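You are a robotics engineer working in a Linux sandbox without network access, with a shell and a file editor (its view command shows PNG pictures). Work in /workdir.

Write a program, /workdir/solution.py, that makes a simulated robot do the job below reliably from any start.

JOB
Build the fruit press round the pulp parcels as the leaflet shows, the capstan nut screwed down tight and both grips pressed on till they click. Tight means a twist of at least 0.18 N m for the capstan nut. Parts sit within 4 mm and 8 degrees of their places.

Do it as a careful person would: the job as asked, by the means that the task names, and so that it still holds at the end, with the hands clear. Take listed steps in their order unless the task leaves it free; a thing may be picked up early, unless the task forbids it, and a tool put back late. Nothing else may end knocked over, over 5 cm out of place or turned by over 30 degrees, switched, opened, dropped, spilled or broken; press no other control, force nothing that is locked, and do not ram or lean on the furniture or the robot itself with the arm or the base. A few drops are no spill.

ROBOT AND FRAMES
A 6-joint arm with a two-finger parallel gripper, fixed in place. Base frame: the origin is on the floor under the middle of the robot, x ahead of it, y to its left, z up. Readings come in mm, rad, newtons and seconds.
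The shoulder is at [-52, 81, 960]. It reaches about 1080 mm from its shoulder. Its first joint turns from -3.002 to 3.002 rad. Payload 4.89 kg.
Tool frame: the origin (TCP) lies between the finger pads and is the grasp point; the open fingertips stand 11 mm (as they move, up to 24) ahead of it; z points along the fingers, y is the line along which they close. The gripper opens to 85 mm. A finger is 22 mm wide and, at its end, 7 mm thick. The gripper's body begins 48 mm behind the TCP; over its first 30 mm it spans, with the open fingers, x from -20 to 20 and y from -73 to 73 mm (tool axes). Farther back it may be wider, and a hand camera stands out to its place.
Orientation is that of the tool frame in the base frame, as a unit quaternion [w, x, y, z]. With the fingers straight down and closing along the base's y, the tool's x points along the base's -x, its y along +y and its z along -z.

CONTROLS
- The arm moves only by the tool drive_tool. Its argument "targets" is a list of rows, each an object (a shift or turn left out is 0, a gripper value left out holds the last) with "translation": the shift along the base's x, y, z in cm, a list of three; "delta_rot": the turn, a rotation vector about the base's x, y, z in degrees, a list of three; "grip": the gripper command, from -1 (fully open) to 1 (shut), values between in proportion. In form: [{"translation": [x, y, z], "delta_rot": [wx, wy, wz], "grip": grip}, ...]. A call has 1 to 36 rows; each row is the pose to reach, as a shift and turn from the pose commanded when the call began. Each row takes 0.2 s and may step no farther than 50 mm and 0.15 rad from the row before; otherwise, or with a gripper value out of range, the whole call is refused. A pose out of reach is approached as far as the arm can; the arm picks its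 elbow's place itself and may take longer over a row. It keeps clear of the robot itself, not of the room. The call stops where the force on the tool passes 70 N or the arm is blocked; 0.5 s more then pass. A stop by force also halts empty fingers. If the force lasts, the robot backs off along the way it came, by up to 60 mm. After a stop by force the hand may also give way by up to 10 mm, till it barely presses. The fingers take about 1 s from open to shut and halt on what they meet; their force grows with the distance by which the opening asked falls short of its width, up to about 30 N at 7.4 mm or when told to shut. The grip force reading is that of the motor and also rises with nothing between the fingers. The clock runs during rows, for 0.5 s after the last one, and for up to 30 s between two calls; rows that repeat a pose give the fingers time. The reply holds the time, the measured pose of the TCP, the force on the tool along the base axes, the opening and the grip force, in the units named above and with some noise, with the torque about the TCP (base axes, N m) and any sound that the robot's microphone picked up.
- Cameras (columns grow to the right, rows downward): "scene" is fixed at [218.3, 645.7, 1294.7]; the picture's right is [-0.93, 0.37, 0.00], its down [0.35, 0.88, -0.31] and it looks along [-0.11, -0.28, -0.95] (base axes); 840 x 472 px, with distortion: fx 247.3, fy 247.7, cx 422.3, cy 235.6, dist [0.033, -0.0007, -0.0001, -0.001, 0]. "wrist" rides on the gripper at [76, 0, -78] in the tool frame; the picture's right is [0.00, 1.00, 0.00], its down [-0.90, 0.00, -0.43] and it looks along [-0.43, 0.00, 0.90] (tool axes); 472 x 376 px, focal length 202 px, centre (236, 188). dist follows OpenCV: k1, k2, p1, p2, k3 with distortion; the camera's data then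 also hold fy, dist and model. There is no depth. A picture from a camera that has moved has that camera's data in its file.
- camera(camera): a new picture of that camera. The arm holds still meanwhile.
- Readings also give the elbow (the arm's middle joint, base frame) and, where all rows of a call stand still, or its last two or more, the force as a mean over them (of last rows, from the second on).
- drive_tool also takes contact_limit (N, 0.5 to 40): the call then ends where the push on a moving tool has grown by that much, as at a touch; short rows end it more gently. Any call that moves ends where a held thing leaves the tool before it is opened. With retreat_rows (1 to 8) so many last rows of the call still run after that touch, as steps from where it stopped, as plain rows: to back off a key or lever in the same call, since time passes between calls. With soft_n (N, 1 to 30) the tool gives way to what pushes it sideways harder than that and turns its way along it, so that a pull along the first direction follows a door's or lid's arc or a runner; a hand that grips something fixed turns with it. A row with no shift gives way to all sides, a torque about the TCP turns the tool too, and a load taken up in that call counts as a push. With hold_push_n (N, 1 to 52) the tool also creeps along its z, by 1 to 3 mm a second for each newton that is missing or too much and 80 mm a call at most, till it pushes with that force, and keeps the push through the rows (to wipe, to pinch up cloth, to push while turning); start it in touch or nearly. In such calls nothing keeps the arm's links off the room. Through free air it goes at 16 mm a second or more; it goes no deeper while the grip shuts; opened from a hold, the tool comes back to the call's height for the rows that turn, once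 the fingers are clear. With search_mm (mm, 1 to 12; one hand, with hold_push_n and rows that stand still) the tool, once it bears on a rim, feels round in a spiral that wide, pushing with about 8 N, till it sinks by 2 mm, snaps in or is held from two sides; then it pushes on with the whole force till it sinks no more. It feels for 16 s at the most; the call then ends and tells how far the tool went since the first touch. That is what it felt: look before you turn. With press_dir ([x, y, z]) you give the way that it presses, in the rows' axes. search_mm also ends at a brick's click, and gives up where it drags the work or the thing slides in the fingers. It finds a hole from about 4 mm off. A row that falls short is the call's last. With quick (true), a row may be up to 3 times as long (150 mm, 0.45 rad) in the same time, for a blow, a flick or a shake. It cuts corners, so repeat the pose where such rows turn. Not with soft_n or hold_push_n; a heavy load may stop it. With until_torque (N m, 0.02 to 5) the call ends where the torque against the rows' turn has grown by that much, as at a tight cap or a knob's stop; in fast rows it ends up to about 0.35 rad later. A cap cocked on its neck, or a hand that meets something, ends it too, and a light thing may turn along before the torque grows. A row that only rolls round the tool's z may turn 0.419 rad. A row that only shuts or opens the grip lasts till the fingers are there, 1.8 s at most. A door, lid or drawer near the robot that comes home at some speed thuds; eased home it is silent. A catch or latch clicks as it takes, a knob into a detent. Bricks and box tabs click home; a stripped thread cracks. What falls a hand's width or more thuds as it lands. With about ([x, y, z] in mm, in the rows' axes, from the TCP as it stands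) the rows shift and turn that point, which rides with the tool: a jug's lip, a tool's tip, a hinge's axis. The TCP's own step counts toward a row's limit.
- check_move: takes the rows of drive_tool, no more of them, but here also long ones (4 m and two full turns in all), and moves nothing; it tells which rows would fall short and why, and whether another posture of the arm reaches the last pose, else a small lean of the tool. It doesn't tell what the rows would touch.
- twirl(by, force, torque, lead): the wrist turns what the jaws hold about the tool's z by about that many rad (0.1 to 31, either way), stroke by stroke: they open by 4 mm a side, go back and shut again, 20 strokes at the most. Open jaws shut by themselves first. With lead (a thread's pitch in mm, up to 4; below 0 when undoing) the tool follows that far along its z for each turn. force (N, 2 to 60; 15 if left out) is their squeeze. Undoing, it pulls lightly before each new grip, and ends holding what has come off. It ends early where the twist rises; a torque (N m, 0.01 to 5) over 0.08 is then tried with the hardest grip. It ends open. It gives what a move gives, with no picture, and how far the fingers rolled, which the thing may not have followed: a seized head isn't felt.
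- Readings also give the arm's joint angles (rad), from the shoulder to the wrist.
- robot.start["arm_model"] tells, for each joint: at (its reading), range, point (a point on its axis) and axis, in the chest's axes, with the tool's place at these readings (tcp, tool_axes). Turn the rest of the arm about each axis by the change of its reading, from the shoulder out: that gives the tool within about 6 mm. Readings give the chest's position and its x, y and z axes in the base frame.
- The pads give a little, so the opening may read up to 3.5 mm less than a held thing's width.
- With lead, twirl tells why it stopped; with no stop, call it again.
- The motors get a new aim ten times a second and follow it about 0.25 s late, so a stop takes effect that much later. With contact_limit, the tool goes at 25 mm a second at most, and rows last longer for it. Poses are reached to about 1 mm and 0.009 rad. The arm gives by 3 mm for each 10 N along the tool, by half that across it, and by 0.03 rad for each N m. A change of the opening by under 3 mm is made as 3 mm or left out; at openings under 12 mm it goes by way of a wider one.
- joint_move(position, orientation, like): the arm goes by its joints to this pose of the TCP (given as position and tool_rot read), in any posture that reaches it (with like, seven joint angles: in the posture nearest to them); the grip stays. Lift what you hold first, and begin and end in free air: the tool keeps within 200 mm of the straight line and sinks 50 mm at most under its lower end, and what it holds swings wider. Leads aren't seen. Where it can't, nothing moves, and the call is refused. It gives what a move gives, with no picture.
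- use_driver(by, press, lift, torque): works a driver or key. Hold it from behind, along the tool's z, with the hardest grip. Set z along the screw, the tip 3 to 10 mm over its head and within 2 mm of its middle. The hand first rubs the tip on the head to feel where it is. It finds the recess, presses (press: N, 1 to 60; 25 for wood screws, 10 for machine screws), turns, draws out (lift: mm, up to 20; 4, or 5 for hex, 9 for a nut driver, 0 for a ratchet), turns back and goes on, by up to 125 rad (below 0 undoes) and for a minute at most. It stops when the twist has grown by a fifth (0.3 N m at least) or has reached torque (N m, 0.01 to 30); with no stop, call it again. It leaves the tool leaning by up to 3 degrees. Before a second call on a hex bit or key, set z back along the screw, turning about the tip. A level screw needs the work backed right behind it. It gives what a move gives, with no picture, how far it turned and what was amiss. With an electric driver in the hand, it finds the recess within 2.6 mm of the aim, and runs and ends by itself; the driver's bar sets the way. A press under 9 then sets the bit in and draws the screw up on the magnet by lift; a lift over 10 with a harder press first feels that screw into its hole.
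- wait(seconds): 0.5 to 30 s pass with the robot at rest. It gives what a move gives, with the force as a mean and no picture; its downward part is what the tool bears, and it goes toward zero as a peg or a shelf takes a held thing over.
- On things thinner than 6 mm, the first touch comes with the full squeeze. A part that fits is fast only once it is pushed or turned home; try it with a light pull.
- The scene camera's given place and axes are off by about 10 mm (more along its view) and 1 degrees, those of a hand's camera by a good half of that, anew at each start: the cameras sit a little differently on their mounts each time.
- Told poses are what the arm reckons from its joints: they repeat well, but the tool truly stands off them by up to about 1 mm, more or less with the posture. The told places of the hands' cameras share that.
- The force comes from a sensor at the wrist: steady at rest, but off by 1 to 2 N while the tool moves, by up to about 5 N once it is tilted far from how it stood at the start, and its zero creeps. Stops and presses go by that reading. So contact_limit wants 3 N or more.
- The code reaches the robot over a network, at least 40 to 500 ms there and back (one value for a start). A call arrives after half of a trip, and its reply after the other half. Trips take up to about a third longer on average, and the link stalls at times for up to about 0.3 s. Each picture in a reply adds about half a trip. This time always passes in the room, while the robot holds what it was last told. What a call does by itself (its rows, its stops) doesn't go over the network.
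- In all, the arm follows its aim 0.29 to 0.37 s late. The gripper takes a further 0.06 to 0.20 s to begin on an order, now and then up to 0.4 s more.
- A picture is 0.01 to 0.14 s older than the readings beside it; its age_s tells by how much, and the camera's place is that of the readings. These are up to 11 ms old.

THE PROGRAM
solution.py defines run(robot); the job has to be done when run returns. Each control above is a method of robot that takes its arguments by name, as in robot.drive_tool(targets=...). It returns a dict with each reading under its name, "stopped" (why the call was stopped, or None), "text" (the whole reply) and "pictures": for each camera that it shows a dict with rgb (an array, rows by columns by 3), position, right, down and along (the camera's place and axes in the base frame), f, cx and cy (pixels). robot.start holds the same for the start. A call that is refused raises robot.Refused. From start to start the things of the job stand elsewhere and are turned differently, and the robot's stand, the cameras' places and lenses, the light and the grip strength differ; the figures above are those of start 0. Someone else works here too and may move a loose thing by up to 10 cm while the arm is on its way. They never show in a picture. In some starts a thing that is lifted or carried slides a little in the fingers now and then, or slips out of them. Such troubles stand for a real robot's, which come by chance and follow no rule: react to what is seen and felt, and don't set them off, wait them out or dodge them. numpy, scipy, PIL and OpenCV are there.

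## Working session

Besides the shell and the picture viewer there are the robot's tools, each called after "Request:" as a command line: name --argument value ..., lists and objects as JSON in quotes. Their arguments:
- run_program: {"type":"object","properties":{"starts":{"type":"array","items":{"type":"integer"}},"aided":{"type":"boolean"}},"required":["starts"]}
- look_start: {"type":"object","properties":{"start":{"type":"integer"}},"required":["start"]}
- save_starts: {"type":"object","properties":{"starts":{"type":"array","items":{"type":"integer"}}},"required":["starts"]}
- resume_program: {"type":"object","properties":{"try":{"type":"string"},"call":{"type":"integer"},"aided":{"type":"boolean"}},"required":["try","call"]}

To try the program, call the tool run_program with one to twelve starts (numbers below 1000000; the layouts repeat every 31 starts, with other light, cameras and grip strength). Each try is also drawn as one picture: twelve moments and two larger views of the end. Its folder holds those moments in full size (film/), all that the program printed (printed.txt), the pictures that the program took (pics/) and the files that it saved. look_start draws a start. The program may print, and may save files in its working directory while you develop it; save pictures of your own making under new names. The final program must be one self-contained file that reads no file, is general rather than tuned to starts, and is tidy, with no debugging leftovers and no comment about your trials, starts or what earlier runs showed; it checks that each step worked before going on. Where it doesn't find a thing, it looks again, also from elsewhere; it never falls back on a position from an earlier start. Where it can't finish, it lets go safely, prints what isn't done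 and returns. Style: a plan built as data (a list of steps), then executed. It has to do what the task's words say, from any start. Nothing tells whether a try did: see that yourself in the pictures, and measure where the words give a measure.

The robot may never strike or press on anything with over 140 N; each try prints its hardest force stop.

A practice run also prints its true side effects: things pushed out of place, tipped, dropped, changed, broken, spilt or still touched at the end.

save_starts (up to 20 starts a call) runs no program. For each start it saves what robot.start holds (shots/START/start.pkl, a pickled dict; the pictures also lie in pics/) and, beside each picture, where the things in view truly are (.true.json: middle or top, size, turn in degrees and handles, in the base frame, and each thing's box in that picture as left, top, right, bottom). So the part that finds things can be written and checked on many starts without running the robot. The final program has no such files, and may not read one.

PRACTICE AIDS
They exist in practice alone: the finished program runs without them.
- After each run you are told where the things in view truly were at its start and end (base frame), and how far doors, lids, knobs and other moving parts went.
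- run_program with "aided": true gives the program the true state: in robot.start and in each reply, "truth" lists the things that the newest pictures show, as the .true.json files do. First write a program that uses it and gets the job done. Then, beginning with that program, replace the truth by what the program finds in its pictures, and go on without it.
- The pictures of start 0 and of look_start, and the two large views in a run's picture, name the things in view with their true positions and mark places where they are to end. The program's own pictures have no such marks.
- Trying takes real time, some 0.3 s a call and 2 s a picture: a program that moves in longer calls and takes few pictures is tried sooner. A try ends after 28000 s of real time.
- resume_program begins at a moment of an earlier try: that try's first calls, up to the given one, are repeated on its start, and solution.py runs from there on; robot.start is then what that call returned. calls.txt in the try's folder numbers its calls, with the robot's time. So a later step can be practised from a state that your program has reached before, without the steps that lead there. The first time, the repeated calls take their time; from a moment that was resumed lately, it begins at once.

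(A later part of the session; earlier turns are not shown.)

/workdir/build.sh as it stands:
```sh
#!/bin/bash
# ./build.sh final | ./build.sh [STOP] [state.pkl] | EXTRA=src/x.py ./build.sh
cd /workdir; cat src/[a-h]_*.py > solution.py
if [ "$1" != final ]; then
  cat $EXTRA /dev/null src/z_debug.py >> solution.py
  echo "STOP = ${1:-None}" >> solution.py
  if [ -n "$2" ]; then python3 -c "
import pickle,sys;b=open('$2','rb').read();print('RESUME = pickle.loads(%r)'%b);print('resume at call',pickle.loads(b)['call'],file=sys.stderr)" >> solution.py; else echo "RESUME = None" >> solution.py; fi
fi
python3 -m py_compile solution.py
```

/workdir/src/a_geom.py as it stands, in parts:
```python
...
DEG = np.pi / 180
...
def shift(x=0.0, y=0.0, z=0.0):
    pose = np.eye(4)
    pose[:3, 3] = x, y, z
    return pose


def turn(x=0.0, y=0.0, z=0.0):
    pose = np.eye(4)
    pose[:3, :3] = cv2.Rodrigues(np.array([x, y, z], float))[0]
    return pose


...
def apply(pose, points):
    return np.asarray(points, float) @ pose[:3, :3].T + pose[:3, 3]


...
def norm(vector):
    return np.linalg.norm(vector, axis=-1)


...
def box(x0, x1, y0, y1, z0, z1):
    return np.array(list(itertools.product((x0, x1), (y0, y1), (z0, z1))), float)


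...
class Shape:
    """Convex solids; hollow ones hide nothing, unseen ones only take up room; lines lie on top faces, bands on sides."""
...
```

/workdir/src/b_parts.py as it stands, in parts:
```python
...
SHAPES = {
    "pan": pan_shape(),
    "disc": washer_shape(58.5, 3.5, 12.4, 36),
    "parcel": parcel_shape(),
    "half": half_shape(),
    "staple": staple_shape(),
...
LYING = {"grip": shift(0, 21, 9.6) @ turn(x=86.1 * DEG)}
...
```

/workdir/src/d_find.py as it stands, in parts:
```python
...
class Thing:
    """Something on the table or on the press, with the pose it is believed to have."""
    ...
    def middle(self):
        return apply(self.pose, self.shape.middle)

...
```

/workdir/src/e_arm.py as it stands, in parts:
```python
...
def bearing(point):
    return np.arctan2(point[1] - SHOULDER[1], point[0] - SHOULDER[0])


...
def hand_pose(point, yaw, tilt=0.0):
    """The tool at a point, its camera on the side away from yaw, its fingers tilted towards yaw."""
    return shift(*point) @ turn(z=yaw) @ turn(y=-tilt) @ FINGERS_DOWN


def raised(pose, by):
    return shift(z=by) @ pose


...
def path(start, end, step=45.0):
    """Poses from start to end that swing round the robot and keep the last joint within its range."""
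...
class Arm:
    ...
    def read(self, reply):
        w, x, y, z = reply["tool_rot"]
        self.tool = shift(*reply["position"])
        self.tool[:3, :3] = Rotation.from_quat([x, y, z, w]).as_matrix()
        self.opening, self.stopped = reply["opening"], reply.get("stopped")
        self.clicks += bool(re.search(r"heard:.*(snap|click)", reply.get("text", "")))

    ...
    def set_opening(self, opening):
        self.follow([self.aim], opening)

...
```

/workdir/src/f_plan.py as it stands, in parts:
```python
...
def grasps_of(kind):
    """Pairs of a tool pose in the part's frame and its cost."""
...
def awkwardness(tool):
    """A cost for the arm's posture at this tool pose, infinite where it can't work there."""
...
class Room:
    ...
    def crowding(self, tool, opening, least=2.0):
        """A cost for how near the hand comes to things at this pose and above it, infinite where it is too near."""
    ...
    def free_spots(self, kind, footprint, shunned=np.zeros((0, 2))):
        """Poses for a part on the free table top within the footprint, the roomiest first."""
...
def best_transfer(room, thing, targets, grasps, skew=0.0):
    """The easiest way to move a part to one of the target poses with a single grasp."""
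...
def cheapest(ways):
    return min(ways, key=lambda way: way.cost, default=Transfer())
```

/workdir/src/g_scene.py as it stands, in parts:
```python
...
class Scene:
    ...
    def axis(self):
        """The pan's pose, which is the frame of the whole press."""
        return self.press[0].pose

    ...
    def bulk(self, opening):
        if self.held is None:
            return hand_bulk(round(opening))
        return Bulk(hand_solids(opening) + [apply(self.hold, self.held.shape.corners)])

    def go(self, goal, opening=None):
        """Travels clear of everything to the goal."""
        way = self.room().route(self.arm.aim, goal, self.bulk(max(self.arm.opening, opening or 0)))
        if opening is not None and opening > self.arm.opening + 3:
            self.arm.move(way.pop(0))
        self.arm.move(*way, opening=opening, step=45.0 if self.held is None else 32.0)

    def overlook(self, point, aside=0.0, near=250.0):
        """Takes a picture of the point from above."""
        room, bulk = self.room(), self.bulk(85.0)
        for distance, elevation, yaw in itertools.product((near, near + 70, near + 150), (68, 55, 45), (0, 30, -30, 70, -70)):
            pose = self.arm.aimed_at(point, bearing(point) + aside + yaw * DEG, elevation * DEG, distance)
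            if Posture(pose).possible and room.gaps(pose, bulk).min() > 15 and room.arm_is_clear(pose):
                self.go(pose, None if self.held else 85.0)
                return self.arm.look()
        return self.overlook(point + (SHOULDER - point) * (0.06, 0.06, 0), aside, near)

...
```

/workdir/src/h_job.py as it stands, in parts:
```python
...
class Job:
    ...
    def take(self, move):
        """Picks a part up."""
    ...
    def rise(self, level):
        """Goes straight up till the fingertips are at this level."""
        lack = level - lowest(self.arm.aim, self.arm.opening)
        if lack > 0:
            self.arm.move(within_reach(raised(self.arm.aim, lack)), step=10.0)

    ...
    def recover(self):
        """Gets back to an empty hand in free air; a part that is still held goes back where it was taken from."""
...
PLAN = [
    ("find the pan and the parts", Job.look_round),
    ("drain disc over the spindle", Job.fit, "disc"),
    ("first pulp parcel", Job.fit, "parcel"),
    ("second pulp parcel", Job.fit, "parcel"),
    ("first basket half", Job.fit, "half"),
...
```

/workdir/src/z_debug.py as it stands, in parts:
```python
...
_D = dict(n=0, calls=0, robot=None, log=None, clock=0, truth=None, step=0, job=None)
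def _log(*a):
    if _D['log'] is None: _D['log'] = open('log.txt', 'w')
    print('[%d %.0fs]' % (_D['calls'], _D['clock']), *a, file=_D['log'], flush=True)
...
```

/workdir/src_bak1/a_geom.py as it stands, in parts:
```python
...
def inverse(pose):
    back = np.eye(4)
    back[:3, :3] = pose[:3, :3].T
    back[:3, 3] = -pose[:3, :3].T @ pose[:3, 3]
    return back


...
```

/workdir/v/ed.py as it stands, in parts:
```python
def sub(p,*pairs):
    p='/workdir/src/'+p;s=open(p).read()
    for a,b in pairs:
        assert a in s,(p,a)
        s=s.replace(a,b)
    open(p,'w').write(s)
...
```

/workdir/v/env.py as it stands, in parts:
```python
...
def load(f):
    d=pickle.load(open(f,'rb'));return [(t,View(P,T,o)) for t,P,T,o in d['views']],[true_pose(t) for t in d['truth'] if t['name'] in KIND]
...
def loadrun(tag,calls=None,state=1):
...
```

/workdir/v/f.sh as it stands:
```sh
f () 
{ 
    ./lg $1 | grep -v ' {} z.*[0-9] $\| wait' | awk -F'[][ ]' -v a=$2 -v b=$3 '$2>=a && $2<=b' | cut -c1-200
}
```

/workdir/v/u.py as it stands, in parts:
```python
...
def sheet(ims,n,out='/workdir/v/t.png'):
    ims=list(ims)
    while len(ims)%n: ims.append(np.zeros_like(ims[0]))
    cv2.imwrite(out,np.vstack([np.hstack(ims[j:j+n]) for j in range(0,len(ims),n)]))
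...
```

View /workdir/v/t.png

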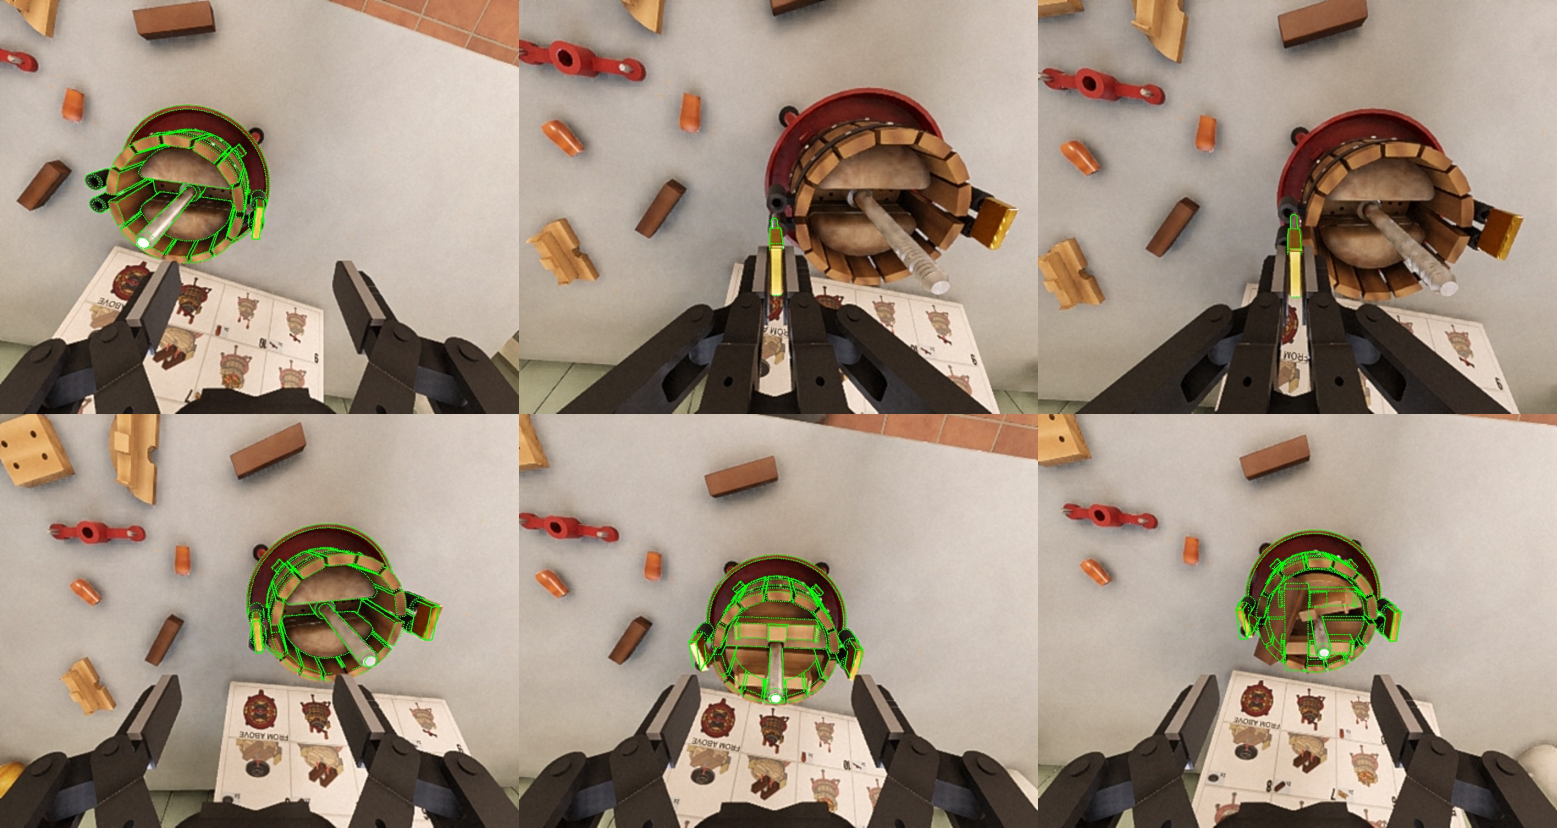

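```bash
cd /workdir && . v/f.sh; f 024_start14 56 108 | sed -E 's/ T \[[^]]*\]//' | cut -c1-150; f 024_start15 70 112 | sed -E 's/ T \[[^]]*\]//' | cut -c1-150; cd v; cat u.py env.py; ls ../runs/024_start10/pics | tail -30 | tr '\n' ' '
```

```text
[57 126s] recheck parcel True [-1.3 -0.5 -0.2] [0. 0. 0.3] ag 0.73 at [696. 384. 768.]
[59 131s] {cl: 6.0} z 793.7 F [0.4, 0.5, 0.1] op 56.0 0.2 
[62 135s] held parcel True [-0.3 -0.8 -0.1] [0.1 0.2 -0.4] ag 0.78 n 136 fits 2 op 38.1 Fz -3.2
[64 142s] held parcel True [-0.2 -0.1 -0.1] [0.3 0.1 -0.2] ag 0.77 n 134 fits 2 op 38.1 Fz -2.0
[64 142s] press [0. -0.4 -0.3 0.] ag 0.84 n 1132
[66 147s] {cl: 6.0} z 859.4 F [-0.1, 0.7, -1.5] op 38.1 28.0 
[67 150s] {cl: 6.0} z 852.9 F [0.0, 0.4, -0.2] op 38.1 27.7 stopped in row 7: 
[67 150s] lowered parcel [1. -0.2 0.1]
[72 159s] press [-0.1 0.1 0.1 0.1] ag 0.84 n 1356
[72 159s] onpress parcel ag 0.67 n 141 [-0.1 36.1 59.3] [0. 0. -0.2] moved [0.8 0.2 -0.2]
[72 159s] sits_right -> True
[73 161s] ===== 3 second pulp parcel real 181 cpu 18
[73 161s] move half False cost 2.7 tilt 38 cam low op 25 at [837. 580. 783.] r 970 cpu 1.7
[75 166s] recheck half True [-0.2 0.6 -1.4] [0. 0. 0.2] ag 0.77 at [838. 581. 782.]
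[77 171s] {cl: 6.0} z 836.1 F [0.3, 1.5, -0.4] op 24.8 0.1 
[80 175s] held half True [7.1 0.2 9.2] [3.5 0.4 -1.4] ag 0.76 n 925 fits 23 op 9.6 Fz -2.6
[82 181s] held half True [-0.1 0.1 0.] [0. 0.1 -0.1] ag 0.74 n 968 fits 2 op 9.6 Fz -1.3
[84 186s] {cl: 6.0} z 847.9 F [0.4, 1.6, 0.1] op 9.6 28.1 stopped in row 9: 
[86 189s] put_down -> None
[86 189s] move parcel False cost 14.9 tilt 38 cam low op 72 at [950. 582. 769.] r 1063 cpu 1.7
[89 195s] recheck parcel True [-0.5 0.2 -0.8] [0. 0. 1.1] ag 0.63 at [949. 581. 768.]
[89 195s] !!!!! Setback the parcel needs another grasp
[91 199s] recover -> None
[91 199s] move parcel False cost 17.2 tilt 38 cam low op 85 at [949. 581. 768.] r 1063 cpu 1.6
[93 202s] recheck parcel True [-0.1 -0.4 0.4] [0. 0. 0.3] ag 0.56 at [950. 581. 768.]
[95 206s] {cl: 6.0} z 793.9 F [1.0, 2.0, -0.8] op 85.1 0.2 
[98 211s] held parcel True [-0.2 -0.1 2.7] [-16.6 -1.5 -22.7] ag 0.70 n 122 fits 23 op 56.3 Fz -3.4
[99 215s] {} z [780.1, 432.2, 901.5] F [1.1, 2.0, -1.2] op 19.2 0.9 stopped in row 10: the held thing left the tool; the commanded pose is now the mea
[99 215s] !!!!! Setback the arm was stopped: stopped in row 10: the held thing left the tool; the commanded pose is now the measured one
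[104 222s] seek parcel -> None
[104 222s] recover -> None
[104 222s] move parcel True cost 5.7 tilt 14 cam high op 56 at [700. 501. 768.] r 813 cpu 0.4
[106 226s] recheck parcel False [0. 0. 0.] [0. 0. -0.] ag 0.19 at [700. 501. 768.]
[108 230s] seek parcel -> None
[108 230s] !!!!! Setback the parcel was not where it had been
[72 135s] press [-0.3 0.2 -0.1 0.1] ag 0.78 n 1435
[72 135s] onpress parcel ag 0.67 n 152 [1.5 -35.3 59.] [0. 0. 179.3] moved [-0.1 -1.5 -0.5]
[72 135s] sits_right -> True
[73 136s] ===== 3 second pulp parcel real 170 cpu 19
[73 136s] move parcel False cost 23.3 tilt 38 cam low op 85 at [984. 303. 768.] r 972 cpu 1.8
[75 142s] recheck parcel True [-1.1 0.6 0.1] [0. 0. 0.4] ag 0.53 at [983. 302. 769.]
[77 146s] {cl: 6.0} z 799.1 F [0.8, -0.9, 1.0] op 85.2 0.0 stopped in row 8: 
[77 146s] !!!!! Setback the hand met something on its way down to the parcel
[79 148s] recover -> None
[79 148s] move parcel False cost 23.2 tilt 38 cam low op 85 at [983. 302. 769.] r 971 cpu 1.9
[81 152s] recheck parcel True [0.3 -0.1 0.4] [0. 0. 0.6] ag 0.48 at [984. 302. 769.]
[83 155s] {cl: 6.0} z 798.3 F [0.7, -0.8, 1.9] op 85.2 0.3 stopped in row 9: 
[83 155s] !!!!! Setback the hand met something on its way down to the parcel
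[85 158s] recover -> None
[85 158s] move parcel False cost 22.1 tilt 46 cam low op 85 at [984. 302. 769.] r 972 cpu 1.4
[87 161s] recheck parcel True [-0.6 0.5 -0.3] [0. 0. 0.4] ag 0.47 at [983. 301. 769.]
[89 165s] {cl: 6.0} z 793.3 F [0.3, -0.3, 1.1] op 85.2 0.1 
[92 169s] held parcel False [-0. -0. 0.] [0. 0. 0.] ag 0.26 n 129 fits 23 op 40.3 Fz -1.1
[92 169s] !!!!! Setback the parcel has slipped
[95 176s] {cl: 6.0} z 797.0 F [0.5, -0.2, 2.1] op 40.3 34.4 stopped in row 15: 
[100 183s] seek parcel -> None
[100 183s] recover -> None
[100 183s] move parcel False cost 17.0 tilt 38 cam low op 85 at [971. 293. 767.] r 957 cpu 1.7
[102 189s] recheck parcel True [0.4 1.9 0.2] [0. 0. -3.1] ag 0.47 at [969. 293. 768.]
[104 192s] {cl: 6.0} z 793.2 F [-0.2, -0.8, 1.5] op 85.2 0.0 
[107 196s] held parcel True [0.7 -0.5 -0.4] [6.9 0.7 7.1] ag 0.56 n 128 fits 23 op 44.0 Fz -0.6
[109 202s] held parcel True [0.1 -0. -0.2] [0. -0.1 -0.1] ag 0.59 n 165 fits 2 op 43.7 Fz -1.0
[111 205s] {cl: 6.0} z 794.6 F [1.8, 0.2, 1.1] op 43.7 35.1 stopped in row 10: 
import pickle,cv2,numpy as np
def L(f,c='wrist'): return pickle.load(open(f,'rb'))['pictures'][c]
def ray(P,u,v):
    d=np.array(P['along'])+np.array(P['right'])*(u-P['cx'])/P['f']+np.array(P['down'])*(v-P['cy'])/P['f']; return d/np.linalg.norm(d)
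def tri(obs):
    A=np.zeros((3,3));b=np.zeros(3)
    for P,u,v in obs:
        d=ray(P,u,v);M=np.eye(3)-np.outer(d,d);A+=M;b+=M@P['position']
    return np.linalg.solve(A,b)
def onz(P,u,v,z):
    d=ray(P,u,v);return P['position']+d*(z-P['position'][2])/d[2]
def proj(P,X):
    X=np.asarray(X,float)-P['position'];z=X@P['along']
    return np.stack([P['cx']+P['f']*(X@P['right'])/z,P['cy']+P['f']*(X@P['down'])/z],-1)
def sheet(ims,n,out='/workdir/v/t.png'):
    ims=list(ims)
    while len(ims)%n: ims.append(np.zeros_like(ims[0]))
    cv2.imwrite(out,np.vstack([np.hstack(ims[j:j+n]) for j in range(0,len(ims),n)]))
def crop(P,c=(236,188),w=160,h=130,s=3):
    M=np.array([[s,0,-(c[0]-w/2)*s+(s-1)/2],[0,s,-(c[1]-h/2)*s+(s-1)/2]],float)
    return cv2.warpAffine(np.ascontiguousarray(P['rgb'][...,::-1]),M,(int(w*s),int(h*s)),flags=cv2.INTER_CUBIC)
from scipy.spatial.transform import Rotation as Rot
def pose(f):
    d=pickle.load(open(f,'rb'));q=d['tool_rot'];return np.array(d['position']),Rot.from_quat([q[1],q[2],q[3],q[0]]).as_matrix(),d
def rect(P,O,U,V,ur,vr,s,grid=10,lab=20):
    u,v=np.meshgrid(np.arange(ur[0],ur[1],1/s),np.arange(vr[0],vr[1],1/s))
    X=np.asarray(O)+u[...,None]*np.asarray(U)+v[...,None]*np.asarray(V)
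    q=proj(P,X)
    if 'dist' in P:
        x=(q-[P['cx'],P['cy']])/P['f'];r2=(x**2).sum(-1,keepdims=True);q=x*(1+P['dist'][0]*r2+P['dist'][1]*r2**2)*P['f']+[P['cx'],P['cy']]
    q=(q-.5).astype('f4')
    im=cv2.remap(np.ascontiguousarray(P['rgb'][...,::-1]),q[...,0],q[...,1],cv2.INTER_CUBIC)
    o=im.copy()
    if grid:
      for a in range(int(np.ceil(ur[0]/grid))*grid,int(ur[1]),grid):
        x=int((a-ur[0])*s);cv2.line(o,(x,0),(x,9999),(255,255,0),1)
      for a in range(int(np.ceil(vr[0]/grid))*grid,int(vr[1]),grid):
        x=int((a-vr[0])*s);cv2.line(o,(0,x),(9999,x),(255,255,0),1)
      im=cv2.addWeighted(im,.78,o,.22,0)
      for a in range(int(np.ceil(ur[0]/lab))*lab,int(ur[1]),lab): cv2.putText(im,str(a),(int((a-ur[0])*s)-8,12),0,.4,(255,0,0),1)
      for a in range(int(np.ceil(vr[0]/lab))*lab,int(vr[1]),lab): cv2.putText(im,str(a),(0,int((a-vr[0])*s)+4),0,.4,(255,0,0),1)
    return im
def cal(P,x):
    P=dict(P);C=np.stack([P['right'],P['down'],P['along']],1)
    P['position']=P['position']+C@x[:3];C=C@Rot.from_rotvec(x[3:6]).as_matrix()
    P['right'],P['down'],P['along']=C.T;return P
def ax(y):
    y=np.radians(y);return np.array([np.cos(y),np.sin(y),0]),np.array([-np.sin(y),np.cos(y),0]),np.array([0,0,1.])
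import glob,pickle,sys,time,u
for f in sorted(glob.glob('/workdir/src/[a-h]_*.py')): exec(compile(open(f).read(),f,'exec'))
KIND={'fruit press pan':'pan','drain disc':'disc','pulp parcel':'parcel','basket half':'half','locking staple':'staple','pressing board':'board','pressing block':'block','pressure plate':'plate','capstan nut':'nut','wooden grip':'grip','staple block':'holder'}
def true_pose(t):
    k=KIND.get(t['name']);x,y,z=t['centre'];T=shift(x,y,740)@turn(z=t['yaw']*DEG)
    if k=='pan': T=T@shift(0,15)
    if k=='half': T=T@shift(0,4)
    if k in('block','holder','staple'): T=T@turn(z=np.pi/2)
    if k=='staple': T=raised(T,4)
    if k=='grip': T=T@turn(z=-np.pi/2)@shift(0,21,9.3)@turn(x=85.5*DEG)
    return k,T
def load(f):
    d=pickle.load(open(f,'rb'));return [(t,View(P,T,o)) for t,P,T,o in d['views']],[true_pose(t) for t in d['truth'] if t['name'] in KIND]
def overlay(v,things,c=None,w=472,h=376,s=1):
    c=np.array([236,188]) if c is None else c
    im=u.crop(dict(rgb=v.rgb),c,w,h,s)
    for S,T in things:
        S=SHAPES[S] if isinstance(S,str) else S
        for q in v.project(apply(T,S.points[v.visible(S,T,[(SHAPES[a] if isinstance(a,str) else a,b) for a,b in things if b is not T])])):
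            q=(q-[c[0]-w/2,c[1]-h/2])*s+(s-1)/2
            if 0<=q[0]<im.shape[1]-1 and 0<=q[1]<im.shape[0]-1: im[int(round(q[1])),int(round(q[0]))]=(0,255,0)
    return im
np.set_printoptions(suppress=True,linewidth=170)
import json,os
def rundir(tag): return sorted(glob.glob('/workdir/runs/*'+tag+'*'))[-1]
def loadrun(tag,calls=None,state=1):
    d=rundir(tag);st=pickle.load(open(f'{d}/state/%02d.pkl'%state,'rb')) if os.path.exists(f'{d}/state/%02d.pkl'%state) else None
    meta=pickle.load(open(d+'/views.pkl','rb')) if os.path.exists(d+'/views.pkl') else {};V={}
    fs=sorted(glob.glob(d+'/pics/*_wrist.json'),key=lambda f:int(os.path.basename(f).split('_')[0]))
    for f,n in zip(fs[::-1],sorted(meta)[::-1]):
        if calls is not None and n not in calls: continue
        P=json.load(open(f));P['rgb']=cv2.imread(f[:-4]+'png')[...,::-1];v=View(P,np.eye(4),meta.get(n,{}).get('opening',85))
        if st: v.tool=v.told@inverse(st['mounts'][0]);v.camera=v.told@st['err']
        if n in meta: v.tool=meta[n]['tool'];v.meta=meta[n]
        V[n]=v
    return dict(sorted(V.items())),st

def ov(v,S,T,c=None,w=200,h=160,s=3,others=(),gamma=.7):
    S=SHAPES[S] if isinstance(S,str) else S
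    if c is None: q=v.project(apply(T,S.points[v.visible(S,T,others)]));c=(q.min(0)+q.max(0))/2
    im=(255*(u.crop(dict(rgb=v.rgb),c,w,h,s)/255)**gamma).astype('u1')
    for q in v.project(apply(T,S.points[v.visible(S,T,others)])):
        q=(q-[c[0]-w/2,c[1]-h/2])*s+(s-1)/2;cv2.circle(im,tuple(np.round(q).astype(int)),1,(0,255,0),-1)
    return im
def metas(tag): return pickle.load(open(rundir(tag)+'/views.pkl','rb'))
166_wrist.json 166_wrist.png 168_wrist.json 168_wrist.png 170_wrist.json 170_wrist.png 173_wrist.json 173_wrist.png 175_wrist.json 175_wrist.png 177_wrist.json 177_wrist.png 179_wrist.json 179_wrist.png 181_wrist.json 181_wrist.png 184_wrist.json 184_wrist.png 186_wrist.json 186_wrist.png 188_wrist.json 188_wrist.png 190_wrist.json 190_wrist.png 192_wrist.json 192_wrist.png 195_wrist.json 195_wrist.png 197_wrist.json 197_wrist.png 
```

```bash
cd /workdir/v && cat > t7.py <<'E'
from env import *
ims=[]
for tag,calls in (('024_start14',(93,98,104)),('024_start15',(75,92,107)),('024_start10',(136,138)),('024_start12',(282,)),):
    V,_=loadrun(tag)
    for c in calls:
        c=min(V,key=lambda k:abs(k-c));ims.append(cv2.putText(V[c].rgb[...,::-1].copy(),'%s %d'%(tag,c),(5,15),0,.5,(255,0,0),1))
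u.sheet(ims,3)
E
python3 t7.py
```

```text
(no output)
```

View /workdir/v/t.png

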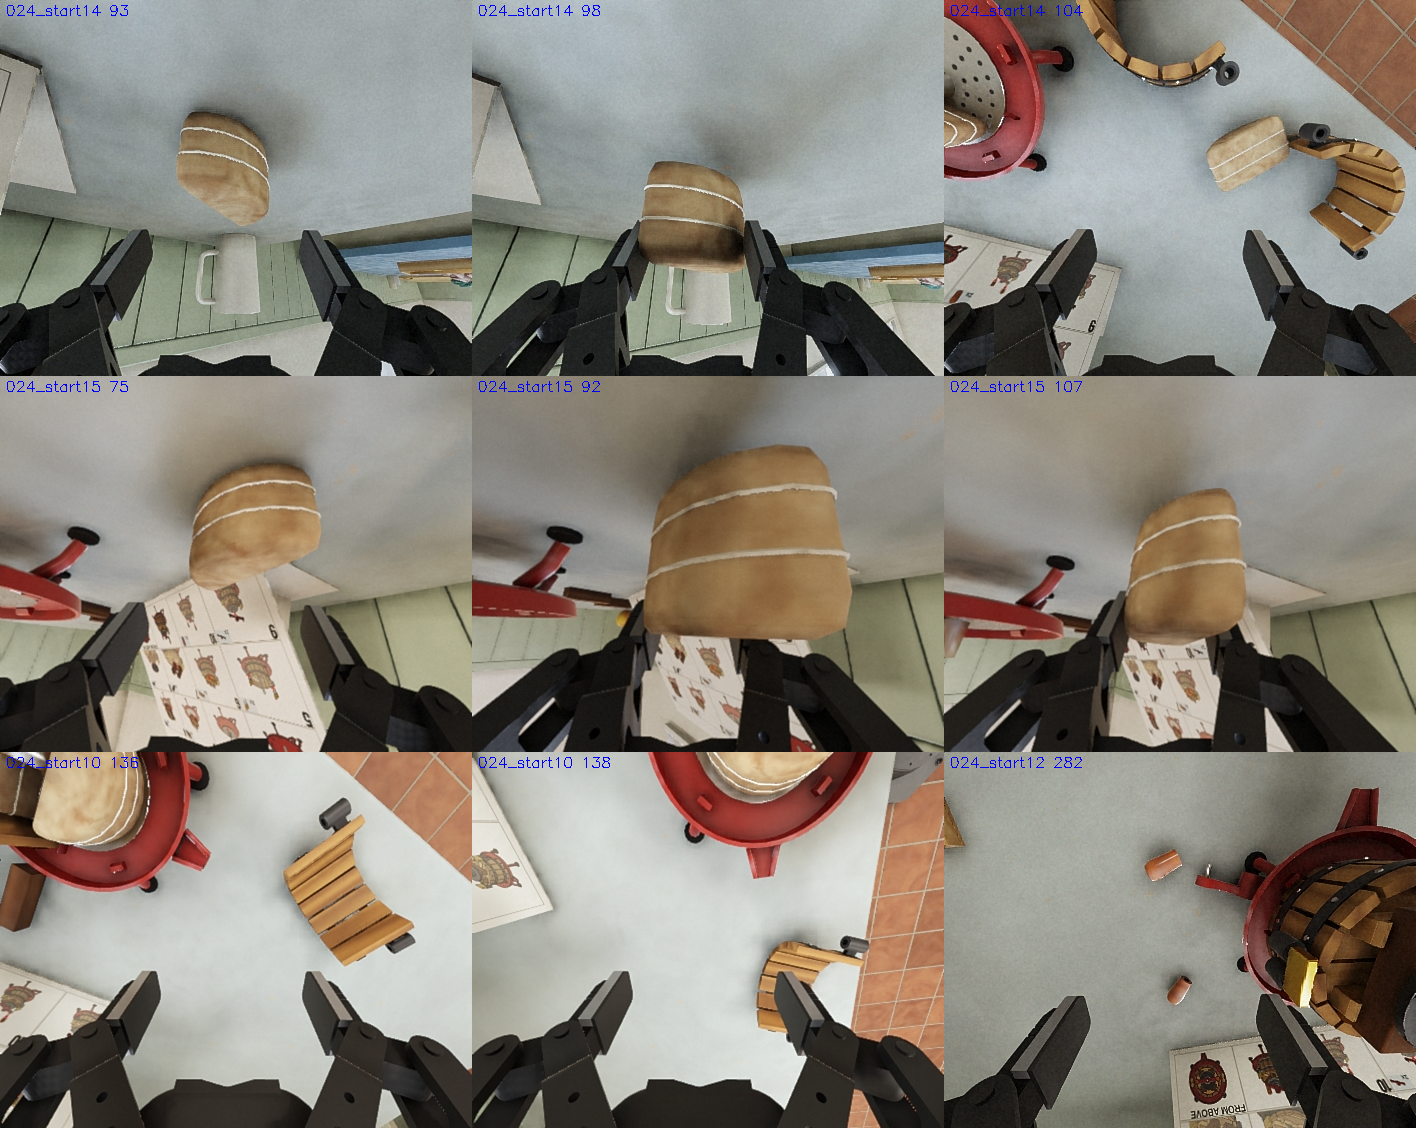

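```bash
cd /workdir
cp -r src src_bak3; grep -h 'move .* False' runs/02[34]*/log.txt | cut -c1-120; grep -c . runs/024_start3/calls.txt; cat runs/024_start3/printed.txt; ls runs/024_start3; python3 - <<'E'
import json,glob
f=sorted(glob.glob('/workdir/shots/3/pics/*scene*.true.json'))[0]
d=json.load(open(f));print(json.dumps(d)[:1500])
E
```

```text
[73 142s] move parcel False cost 22.1 tilt 38 cam low op 85 at [1045. -264.  768.] r 1020 cpu 1.9
[81 159s] move parcel False cost 22.3 tilt 38 cam low op 85 at [1045. -265.  769.] r 1021 cpu 1.8
[89 174s] move parcel False cost 22.0 tilt 38 cam low op 85 at [1044. -265.  769.] r 1019 cpu 1.8
[97 188s] move parcel False cost 21.8 tilt 38 cam low op 85 at [1043. -265.  769.] r 1019 cpu 2.0
[105 202s] move parcel False cost 21.6 tilt 38 cam low op 85 at [1043. -267.  769.] r 1018 cpu 1.9
[113 216s] move parcel False cost 21.6 tilt 38 cam low op 85 at [1042. -269.  769.] r 1018 cpu 1.8
[121 230s] move parcel False cost 20.6 tilt 46 cam low op 85 at [1041. -271.  769.] r 1018 cpu 1.3
[129 245s] move parcel False cost 20.2 tilt 46 cam low op 85 at [1040. -270.  769.] r 1016 cpu 1.3
[134 253s] move parcel False cost 19.8 tilt 46 cam low op 85 at [1053. -284.  768.] r 1033 cpu 1.3
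[86 161s] move parcel False cost 5.9 tilt 0 cam low op 56 at [ 883. -200.  768.] r 847 cpu 2.3
[73 155s] move parcel False cost 6.4 tilt 14 cam low op 56 at [840. 506. 769.] r 930 cpu 1.5
[302 560s] move board False cost 25.4 tilt 14 cam low op 82 at [715.  81. 875.] r 660 cpu 5.7
[73 161s] move half False cost 2.7 tilt 38 cam low op 25 at [837. 580. 783.] r 970 cpu 1.7
[86 189s] move parcel False cost 14.9 tilt 38 cam low op 72 at [950. 582. 769.] r 1063 cpu 1.7
[91 199s] move parcel False cost 17.2 tilt 38 cam low op 85 at [949. 581. 768.] r 1063 cpu 1.6
[73 136s] move parcel False cost 23.3 tilt 38 cam low op 85 at [984. 303. 768.] r 972 cpu 1.8
[79 148s] move parcel False cost 23.2 tilt 38 cam low op 85 at [983. 302. 769.] r 971 cpu 1.9
[85 158s] move parcel False cost 22.1 tilt 46 cam low op 85 at [984. 302. 769.] r 972 cpu 1.4
[100 183s] move parcel False cost 17.0 tilt 38 cam low op 85 at [971. 293. 767.] r 957 cpu 1.7
[251 549s] move nut False cost 0.8 tilt 14 cam low op 44 at [ 767. -625.  755.] r 943 cpu 0.6
[73 139s] move parcel False cost 12.4 tilt 28 cam high op 72 at [952. 326. 768.] r 950 cpu 1.2
[74 154s] move parcel False cost 12.9 tilt 38 cam low op 72 at [325. 934. 768.] r 971 cpu 1.6
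[86 157s] move parcel False cost 17.9 tilt 46 cam low op 85 at [1079. -340.  769.] r 1074 cpu 1.6
[263 482s] move block False cost 16.9 tilt 38 cam low op 72 at [ 757. -621.  751.] r 934 cpu 0.9
[110 266s] move half False cost 9.0 tilt 46 cam low op 25 at [200. 999. 785.] r 1009 cpu 1.3
[315 877s] move grip False cost 2.4 tilt 14 cam low op 38 at [783. 565. 752.] r 917 cpu 0.6
392
The press is built.
calls.txt
dbg
film
film.png
log.txt
pics
printed.txt
solution.py
state
views.pkl
{"time_s": 0.0, "things": [{"name": "fruit press pan", "centre": [672.0, -460.0, 846.0], "size": [196.0, 226.0, 212.0], "yaw": -135.0, "tilt": 0, "foot_top_z": [740.0, 952.0], "box": [536, 231, 633, 316]}, {"name": "drain disc", "centre": [696.0, -205.0, 758.0], "size": [117.0, 111.0, 36.0], "yaw": -159.0, "tilt": 0, "foot_top_z": [740.0, 776.0], "box": [519, 182, 558, 213]}, {"name": "pulp parcel", "centre": [866.0, -347.0, 769.0], "size": [102.0, 42.0, 58.0], "yaw": -8.0, "tilt": 0, "foot_top_z": [740.0, 798.0], "box": [600, 207, 645, 229]}, {"name": "basket half", "centre": [856.0, -96.0, 782.0], "size": [183.0, 66.0, 85.0], "yaw": 68.0, "tilt": 0, "foot_top_z": [740.0, 825.0], "box": [559, 125, 595, 179]}, {"name": "locking staple", "centre": [295.0, -637.0, 769.0], "size": [8.0, 36.0, 50.0], "yaw": -150.0, "tilt": 0, "foot_top_z": [744.0, 794.0], "box": [452, 371, 468, 388]}, {"name": "pressing board", "centre": [476.0, -559.0, 757.0], "size": [115.0, 56.0, 35.0], "yaw": -142.0, "tilt": 0, "foot_top_z": [740.0, 775.0], "box": [496, 300, 534, 344]}, {"name": "pressing block", "centre": [543.0, -349.0, 752.0], "size": [24.0, 92.0, 24.0], "yaw": -5.0, "tilt": 0, "foot_top_z": [740.0, 764.0], "box": [502, 229, 522, 262]}, {"name": "pulp parcel", "centre": [1078.0, -340.0, 769.0], "size": [102.0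, 42.0, 58.0], "yaw": 133.0, "tilt": 0, "foot_top_z": [740.0, 798.0], "box": [661, 184, 713, 212]}, {"name": "basket half", "centre": [976.0, -181.0, 782.0], "size": [183.0, 66.0, 85.0
```

```bash
cd /workdir && python3 - <<'E'
import re,glob
for d in sorted(glob.glob('runs/02[34]*')):
    if d.endswith('start13'): continue
    L=open(d+'/log.txt').read().split('\n');out=[];seq=[];kind=None
    for l in L:
        m=re.search(r'held (\w+) True',l)
        if '=====' in l or ' move ' in l: seq=[]
        if ' press [' in l: seq.append('|')
        m=re.search(r"'contact_limit': (\S+)\} z (\S+)",l)
        if m and '|' in seq: seq.append((m[1],float(m[2])))
        m=re.search(r"search_mm': 3\} z (\S+)",l)
        if m: seq.append(('S',float(m[1])))
        m=re.search(r'lowered (\w+) \[(.*)\]',l)
        if m:
            z=seq[-1][1]-float(m[2].split()[2])
            if seq.count('|')>1 or any(s[0]=='13.0' for s in seq): out.append(m[1]+' '+' '.join(s if s=='|' else '%s:%.1f'%(s[0][:2],s[1]-z) for s in seq))
            seq=[]
    print(d[5:],out)
E
```

```text
023_start2 ['parcel | 6.:5.5 6.:2.1 13:0.7 | 6.:7.2 6.:0.6', 'grip | 6.:18.4 13:17.1 | 6.:17.3 S:-0.9']
023_start5 []
023_start6 ['disc | 6.:158.3 13:157.2 | 6.:151.1 S:71.4 13:0.0', 'board | 6.:28.9 6.:16.7 13:0.4']
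023_start7 ['staple | 6.:2.1 13:2.1 | 6.:2.3 S:1.7 13:1.7 | 6.:1.7 13:2.0 | 6.:1.7', 'grip | 6.:16.6 13:16.4 | 6.:16.8 S:0.9', 'grip | 6.:17.2 13:16.9 | 6.:17.2 S:0.9']
024_start10 []
024_start12 []
024_start14 []
024_start15 ['block | 6.:3.2 13:2.2', 'grip | 6.:3.0 13:3.0']
024_start17 []
024_start18 ['grip | 6.:18.9 13:17.9 | 6.:16.2 S:-1.4']
024_start19 []
024_start20 ['board | 6.:28.8 6.:20.2 13:0.9', 'nut | 6.:18.4 13:12.1']
024_start21 ['grip | 6.:2.7 13:1.4', 'grip | 6.:2.6 13:1.4']
024_start3 ['disc | 6.:154.2 13:106.2 | 6.:11.6 6.:0.8', 'parcel | 6.:7.0 6.:3.3 13:3.0', 'board | 6.:24.5 6.:0.9 13:0.5 | 6.:29.6 6.:0.4', 'grip | 6.:3.3 13:3.2']
024_start8 ['grip | 6.:16.0 13:15.8 | 6.:15.6 S:-0.1']
```

```bash
cd /workdir && cat src/x5.py | head -30; cat v/ed.py; python3 - <<'E'
import sys;sys.path.insert(0,'v')
from ed import *
sub('g_scene.py',('def overlook(self, point, aside=0.0, near=250.0):','def overlook(self, point, aside=0.0, near=250.0, steep=68):'),
 ('(68, 55, 45), (0, 30, -30, 70, -70)):','(steep, 55, 45), (0, 30, -30, 70, -70)):'),
 ('(0.06, 0.06, 0), aside, near)','(0.06, 0.06, 0), aside, near, steep)'))
E
cat > src/x6.py <<'E'


def toss(job, kind, rng, look=True):
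    arm, scene = job.arm, job.scene
    for _ in range(3):
        try:
            rooms = [(t, scene.room(t)) for t in scene.loose if t.kind == kind]
            move = cheapest(best_transfer(r, t, None, grasps_of(kind)) for t, r in rooms)
            if not move.thing: return
            job.take(move); break
        except Setback: job.recover()
    else: return
    room = scene.room(); spots = room.free_spots(kind, scene.footprint); bulk = scene.bulk(85.0)
    for k in range(300):
        spot = spots[rng.integers(min(len(spots), 40))][:3, 3]
        tool = hand_pose(spot, bearing(spot) + rng.uniform(-.6, .6), rng.uniform(-30, 80) * DEG) @ turn(z=rng.uniform(-3, 3))
        tool[:2, 3] += spot[:2] - apply(tool @ scene.hold, scene.held.shape.middle)[:2]
        tool = raised(tool, scene.finder.table + rng.uniform(25, 70) - apply(tool, bulk.corners)[:, 2].min())
        lean = (tool @ scene.hold @ inverse(LYING.get(kind, np.eye(4))))[2, 2]
        if lean < (.3 if k < 200 else .7) and awkwardness(tool) < np.inf and room.crowding(tool, 85.0) < np.inf: break
    scene.go(tool); thing, scene.held = scene.held, None
    thing.pose = arm.tool @ scene.hold
    arm.set_opening(85.0); arm.move(arm.aim @ shift(z=-40)); job.rise(scene.finder.table + 150)
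    return thing


def collect(job):
    import pickle
    scene = job.scene; rng = np.random.default_rng(int(abs(scene.axis[0, 3]))); out = []
    for kind in ('staple', 'nut', 'half', 'board', 'parcel', 'plate', 'disc', 'grip', 'block', 'staple'):
        try: thing = toss(job, kind, rng)
        except Trouble: continue
        if thing is None: continue
        scene.loose.remove(thing); point = np.array([*thing.middle[:2], scene.finder.table + 20]) + [*rng.normal(0, 25, 2), 0]; calls = []; truth = []
        for aside, steep in ((0, 68), (75, 55), (-75, 55)):
            scene.overlook(point, aside * DEG, 290, steep); calls.append(_D['calls']); truth += _D['truth'] or []
        out.append(dict(kind=kind, point=point, calls=calls, truth=truth)); pickle.dump(out, open('tosses.pkl', 'wb'))
        mine = [t for t in truth if kind in t['name'] and 'staple block' != t['name']]
        if mine:
            t = min(mine, key=lambda t: norm(np.array(t['centre'][:2]) - point[:2])); _log('tossed', t)
            SHAPES['lump' + kind] = Shape([box(-t['size'][0] / 2, t['size'][0] / 2, -t['size'][1] / 2, t['size'][1] / 2, 0, t['foot_top_z'][1] - 740)])
            scene.obstacles.append(Thing('lump' + kind, shift(*t['centre'][:2], 740) @ turn(z=t['yaw'] * DEG)))


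PLAN = PLAN[:1] + [("collect", collect)]
E
EXTRA=src/x6.py ./build.sh
```

```text
def grip_test(job):
    arm, scene = job.arm, job.scene
    nut = scene.press[-1]
    place = min(job.free_places("grip"), key=lambda p: gap(p, arm.tool))
    thing = min((t for t in scene.loose if t.kind == "grip"), key=lambda t: t.pose[1, 3])
    scene.held, scene.hold = thing, inverse(arm.tool) @ place
    job.let_go()
    scene.loose.remove(thing); scene.press.append(thing)
    top = apply(place, (0, 0, 42))
    tool = hand_pose(top + (0, 0, 24.3), bearing(top))
    scene.go(raised(tool, 25), 85.0)
    scene.refit_press(arm.look(), thing)
    arm.set_opening(0)
    print(arm.feel(raised(tool, -4), TOUCH, slow_end=8), (arm.tool - tool)[2, 3])
    for f in (10, 20, 30, 40, 50):
        arm.follow([arm.aim] * 5, hold_push_n=f)
        print(f, arm.force, (arm.tool - tool)[2, 3], arm.text.split("\n")[12:], arm.stopped)
        arm.forget_aim(tool)
    arm.move(raised(tool, 15))
    print(arm.feel(raised(tool, -4), TOUCH, slow_end=8), (arm.tool - tool)[2, 3])
    arm.move(raised(tool, 35))
    scene.overlook(thing.middle, near=200)
PLAN += [("nut", None), ("grip", None), ("grip", grip_test)]
def sub(p,*pairs):
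    p='/workdir/src/'+p;s=open(p).read()
    for a,b in pairs:
        assert a in s,(p,a)
        s=s.replace(a,b)
    open(p,'w').write(s)
def between(p,a,b,new):
    p='/workdir/src/'+p;s=open(p).read();i=s.index(a);j=s.index(b,i) if b else len(s);open(p,'w').write(s[:i]+new+s[j:])
```

Request:
run_program --starts '[3,8,17,20]' --aided true

```text
start 3: the program ran to its end; ended at 441 s after 213 calls; force stops 0; side effects: none; picture: runs/025_start3/film.png
truly, at the start (base frame, mm): fruit press pan middle [672.0, -460.0, 846.0], turned -135.0 degrees; drain disc middle [696.0, -205.0, 758.0], turned -159.0 degrees; pulp parcel middle [866.0, -347.0, 769.0], turned -8.0 degrees; basket half middle [856.0, -96.0, 782.0], turned 68.0 degrees; locking staple middle [295.0, -637.0, 769.0], turned -150.0 degrees; pressing board middle [476.0, -559.0, 757.0], turned -142.0 degrees; pressing block middle [543.0, -349.0, 752.0], turned -5.0 degrees; pulp parcel middle [1078.0, -340.0, 769.0], turned 133.0 degrees; basket half middle [976.0, -181.0, 782.0], turned -140.0 degrees; locking staple middle [260.0, -657.0, 769.0], turned -150.0 degrees; pressing board middle [405.0, -495.0, 757.0], turned 54.0 degrees; pressing block middle [756.0, -622.0, 752.0], turned 150.0 degrees; pressure plate middle [568.0, -605.0, 749.0], turned 38.0 degrees; capstan nut middle [409.0, -706.0, 754.0], turned 23.0 degrees; wooden grip middle [324.0, -563.0, 752.0], turned -122.0 degrees; wooden grip middle [291.0, -742.0, 752.0], turned 88.0 degrees
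truly, at the end (base frame, mm): fruit press pan middle [672.0, -460.0, 846.0], turned -135.0 degrees; drain disc middle [641.0, -203.0, 758.0], turned 179.0 degrees; pulp parcel middle [443.0, -428.0, 760.0], turned 55.0 degrees; basket half middle [921.0, -89.0, 773.0], turned -125.0 degrees; locking staple middle [832.0, -225.0, 744.0], turned 33.0 degrees; pressing board middle [476.0, -559.0, 757.0], turned -142.0 degrees; pressing block middle [829.0, -259.0, 756.0], turned -162.0 degrees; pulp parcel middle [1078.0, -340.0, 769.0], turned 133.0 degrees; basket half middle [976.0, -182.0, 782.0], turned -139.0 degrees; locking staple middle [766.0, -150.0, 744.0], turned 1.0 degrees; pressing board middle [453.0, -673.0, 757.0], turned -123.0 degrees; pressing block middle [756.0, -622.0, 752.0], turned 150.0 degrees; pressure plate middle [866.0, -373.0, 749.0], turned 83.0 degrees; capstan nut middle [409.0, -782.0, 754.0], turned 95.0 degrees; wooden grip middle [324.0, -563.0, 752.0], turned -122.0 degrees; wooden grip middle [591.0, -584.0, 751.0], turned -149.0 degrees
The press is built.

start 8: the program ran to its end; ended at 478 s after 190 calls; force stops 0; side effects: none; picture: runs/025_start8/film.png
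truly, at the start (base frame, mm): fruit press pan middle [495.0, 636.0, 846.0], turned -45.0 degrees; drain disc middle [205.0, 732.0, 758.0], turned -47.0 degrees; pulp parcel middle [337.0, 780.0, 769.0], turned -69.0 degrees; basket half middle [77.0, 837.0, 782.0], turned 82.0 degrees; locking staple middle [647.0, 251.0, 769.0], turned -29.0 degrees; pressing board middle [554.0, 386.0, 757.0], turned 86.0 degrees; pressing block middle [702.0, 365.0, 752.0], turned 11.0 degrees; pulp parcel middle [454.0, 849.0, 769.0], turned -159.0 degrees; basket half middle [199.0, 1000.0, 782.0], turned 156.0 degrees; locking staple middle [682.0, 232.0, 769.0], turned -29.0 degrees; pressing board middle [417.0, 482.0, 757.0], turned 129.0 degrees; pressing block middle [685.0, 578.0, 752.0], turned 123.0 degrees; pressure plate middle [927.0, 473.0, 749.0], turned -43.0 degrees; capstan nut middle [600.0, 474.0, 754.0], turned -48.0 degrees; wooden grip middle [782.0, 566.0, 752.0], turned -137.0 degrees; wooden grip middle [731.0, 517.0, 752.0], turned -45.0 degrees
truly, at the end (base frame, mm): 
The press is built.

start 17: the program ran to its end; ended at 467 s after 192 calls; force stops 0; side effects: none; picture: runs/025_start17/film.png
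truly, at the start (base frame, mm): fruit press pan middle [650.0, -150.0, 846.0], turned -90.0 degrees; drain disc middle [523.0, 32.0, 758.0], turned -84.0 degrees; pulp parcel middle [640.0, 63.0, 769.0], turned -95.0 degrees; basket half middle [504.0, 234.0, 782.0], turned -83.0 degrees; locking staple middle [532.0, -571.0, 769.0], turned -77.0 degrees; pressing board middle [501.0, -363.0, 757.0], turned 89.0 degrees; pressing block middle [823.0, -65.0, 752.0], turned 159.0 degrees; pulp parcel middle [735.0, 80.0, 769.0], turned 41.0 degrees; basket half middle [721.0, 320.0, 782.0], turned 21.0 degrees; locking staple middle [541.0, -610.0, 769.0], turned -77.0 degrees; pressing board middle [518.0, -477.0, 757.0], turned 179.0 degrees; pressing block middle [713.0, -309.0, 752.0], turned 117.0 degrees; pressure plate middle [742.0, -488.0, 749.0], turned 22.0 degrees; capstan nut middle [767.0, -625.0, 754.0], turned -47.0 degrees; wooden grip middle [625.0, -663.0, 752.0], turned 45.0 degrees; wooden grip middle [442.0, -623.0, 752.0], turned -149.0 degrees
truly, at the end (base frame, mm): 
The press is built.

start 20: the program ran to its end; ended at 385 s after 190 calls; force stops 0; side effects: none; picture: runs/025_start20/film.png
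truly, at the start (base frame, mm): fruit press pan middle [830.0, -30.0, 846.0], turned -3.0 degrees; drain disc middle [626.0, 73.0, 758.0], turned 111.0 degrees; pulp parcel middle [950.0, 328.0, 769.0], turned -85.0 degrees; basket half middle [638.0, 319.0, 782.0], turned -101.0 degrees; locking staple middle [629.0, -338.0, 769.0], turned -80.0 degrees; pressing board middle [751.0, -403.0, 757.0], turned -4.0 degrees; pressing block middle [586.0, -173.0, 752.0], turned 138.0 degrees; pulp parcel middle [784.0, 148.0, 769.0], turned 154.0 degrees; basket half middle [785.0, 404.0, 782.0], turned -123.0 degrees; locking staple middle [636.0, -377.0, 769.0], turned -80.0 degrees; pressing board middle [694.0, -235.0, 757.0], turned -96.0 degrees; pressing block middle [864.0, -193.0, 752.0], turned -66.0 degrees; pressure plate middle [902.0, -341.0, 749.0], turned 88.0 degrees; capstan nut middle [734.0, -553.0, 754.0], turned -161.0 degrees; wooden grip middle [667.0, -36.0, 752.0], turned -16.0 degrees; wooden grip middle [645.0, -441.0, 752.0], turned 10.0 degrees
truly, at the end (base frame, mm): fruit press pan middle [830.0, -30.0, 846.0], turned -3.0 degrees; drain disc middle [684.0, 138.0, 758.0], turned -167.0 degrees; pulp parcel middle [950.0, 328.0, 769.0], turned -85.0 degrees; basket half middle [638.0, 319.0, 782.0], turned -101.0 degrees; locking staple middle [812.0, 305.0, 744.0], turned 60.0 degrees; pressing board middle [905.0, -515.0, 757.0], turned 165.0 degrees; pressing block middle [622.0, -38.0, 752.0], turned 170.0 degrees; pulp parcel middle [784.0, 147.0, 769.0], turned 157.0 degrees; basket half middle [769.0, 243.0, 775.0], turned 99.0 degrees; locking staple middle [807.0, -298.0, 744.0], turned -24.0 degrees; pressing board middle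 [694.0, -235.0, 757.0], turned -96.0 degrees; pressing block middle [864.0, -193.0, 752.0], turned -66.0 degrees; pressure plate middle [925.0, -400.0, 749.0], turned -109.0 degrees; capstan nut middle [818.0, -540.0, 754.0], turned 168.0 degrees; wooden grip middle [739.0, -121.0, 751.0], turned 36.0 degrees; wooden grip middle [645.0, -441.0, 752.0], turned 10.0 degrees
The press is built.
```

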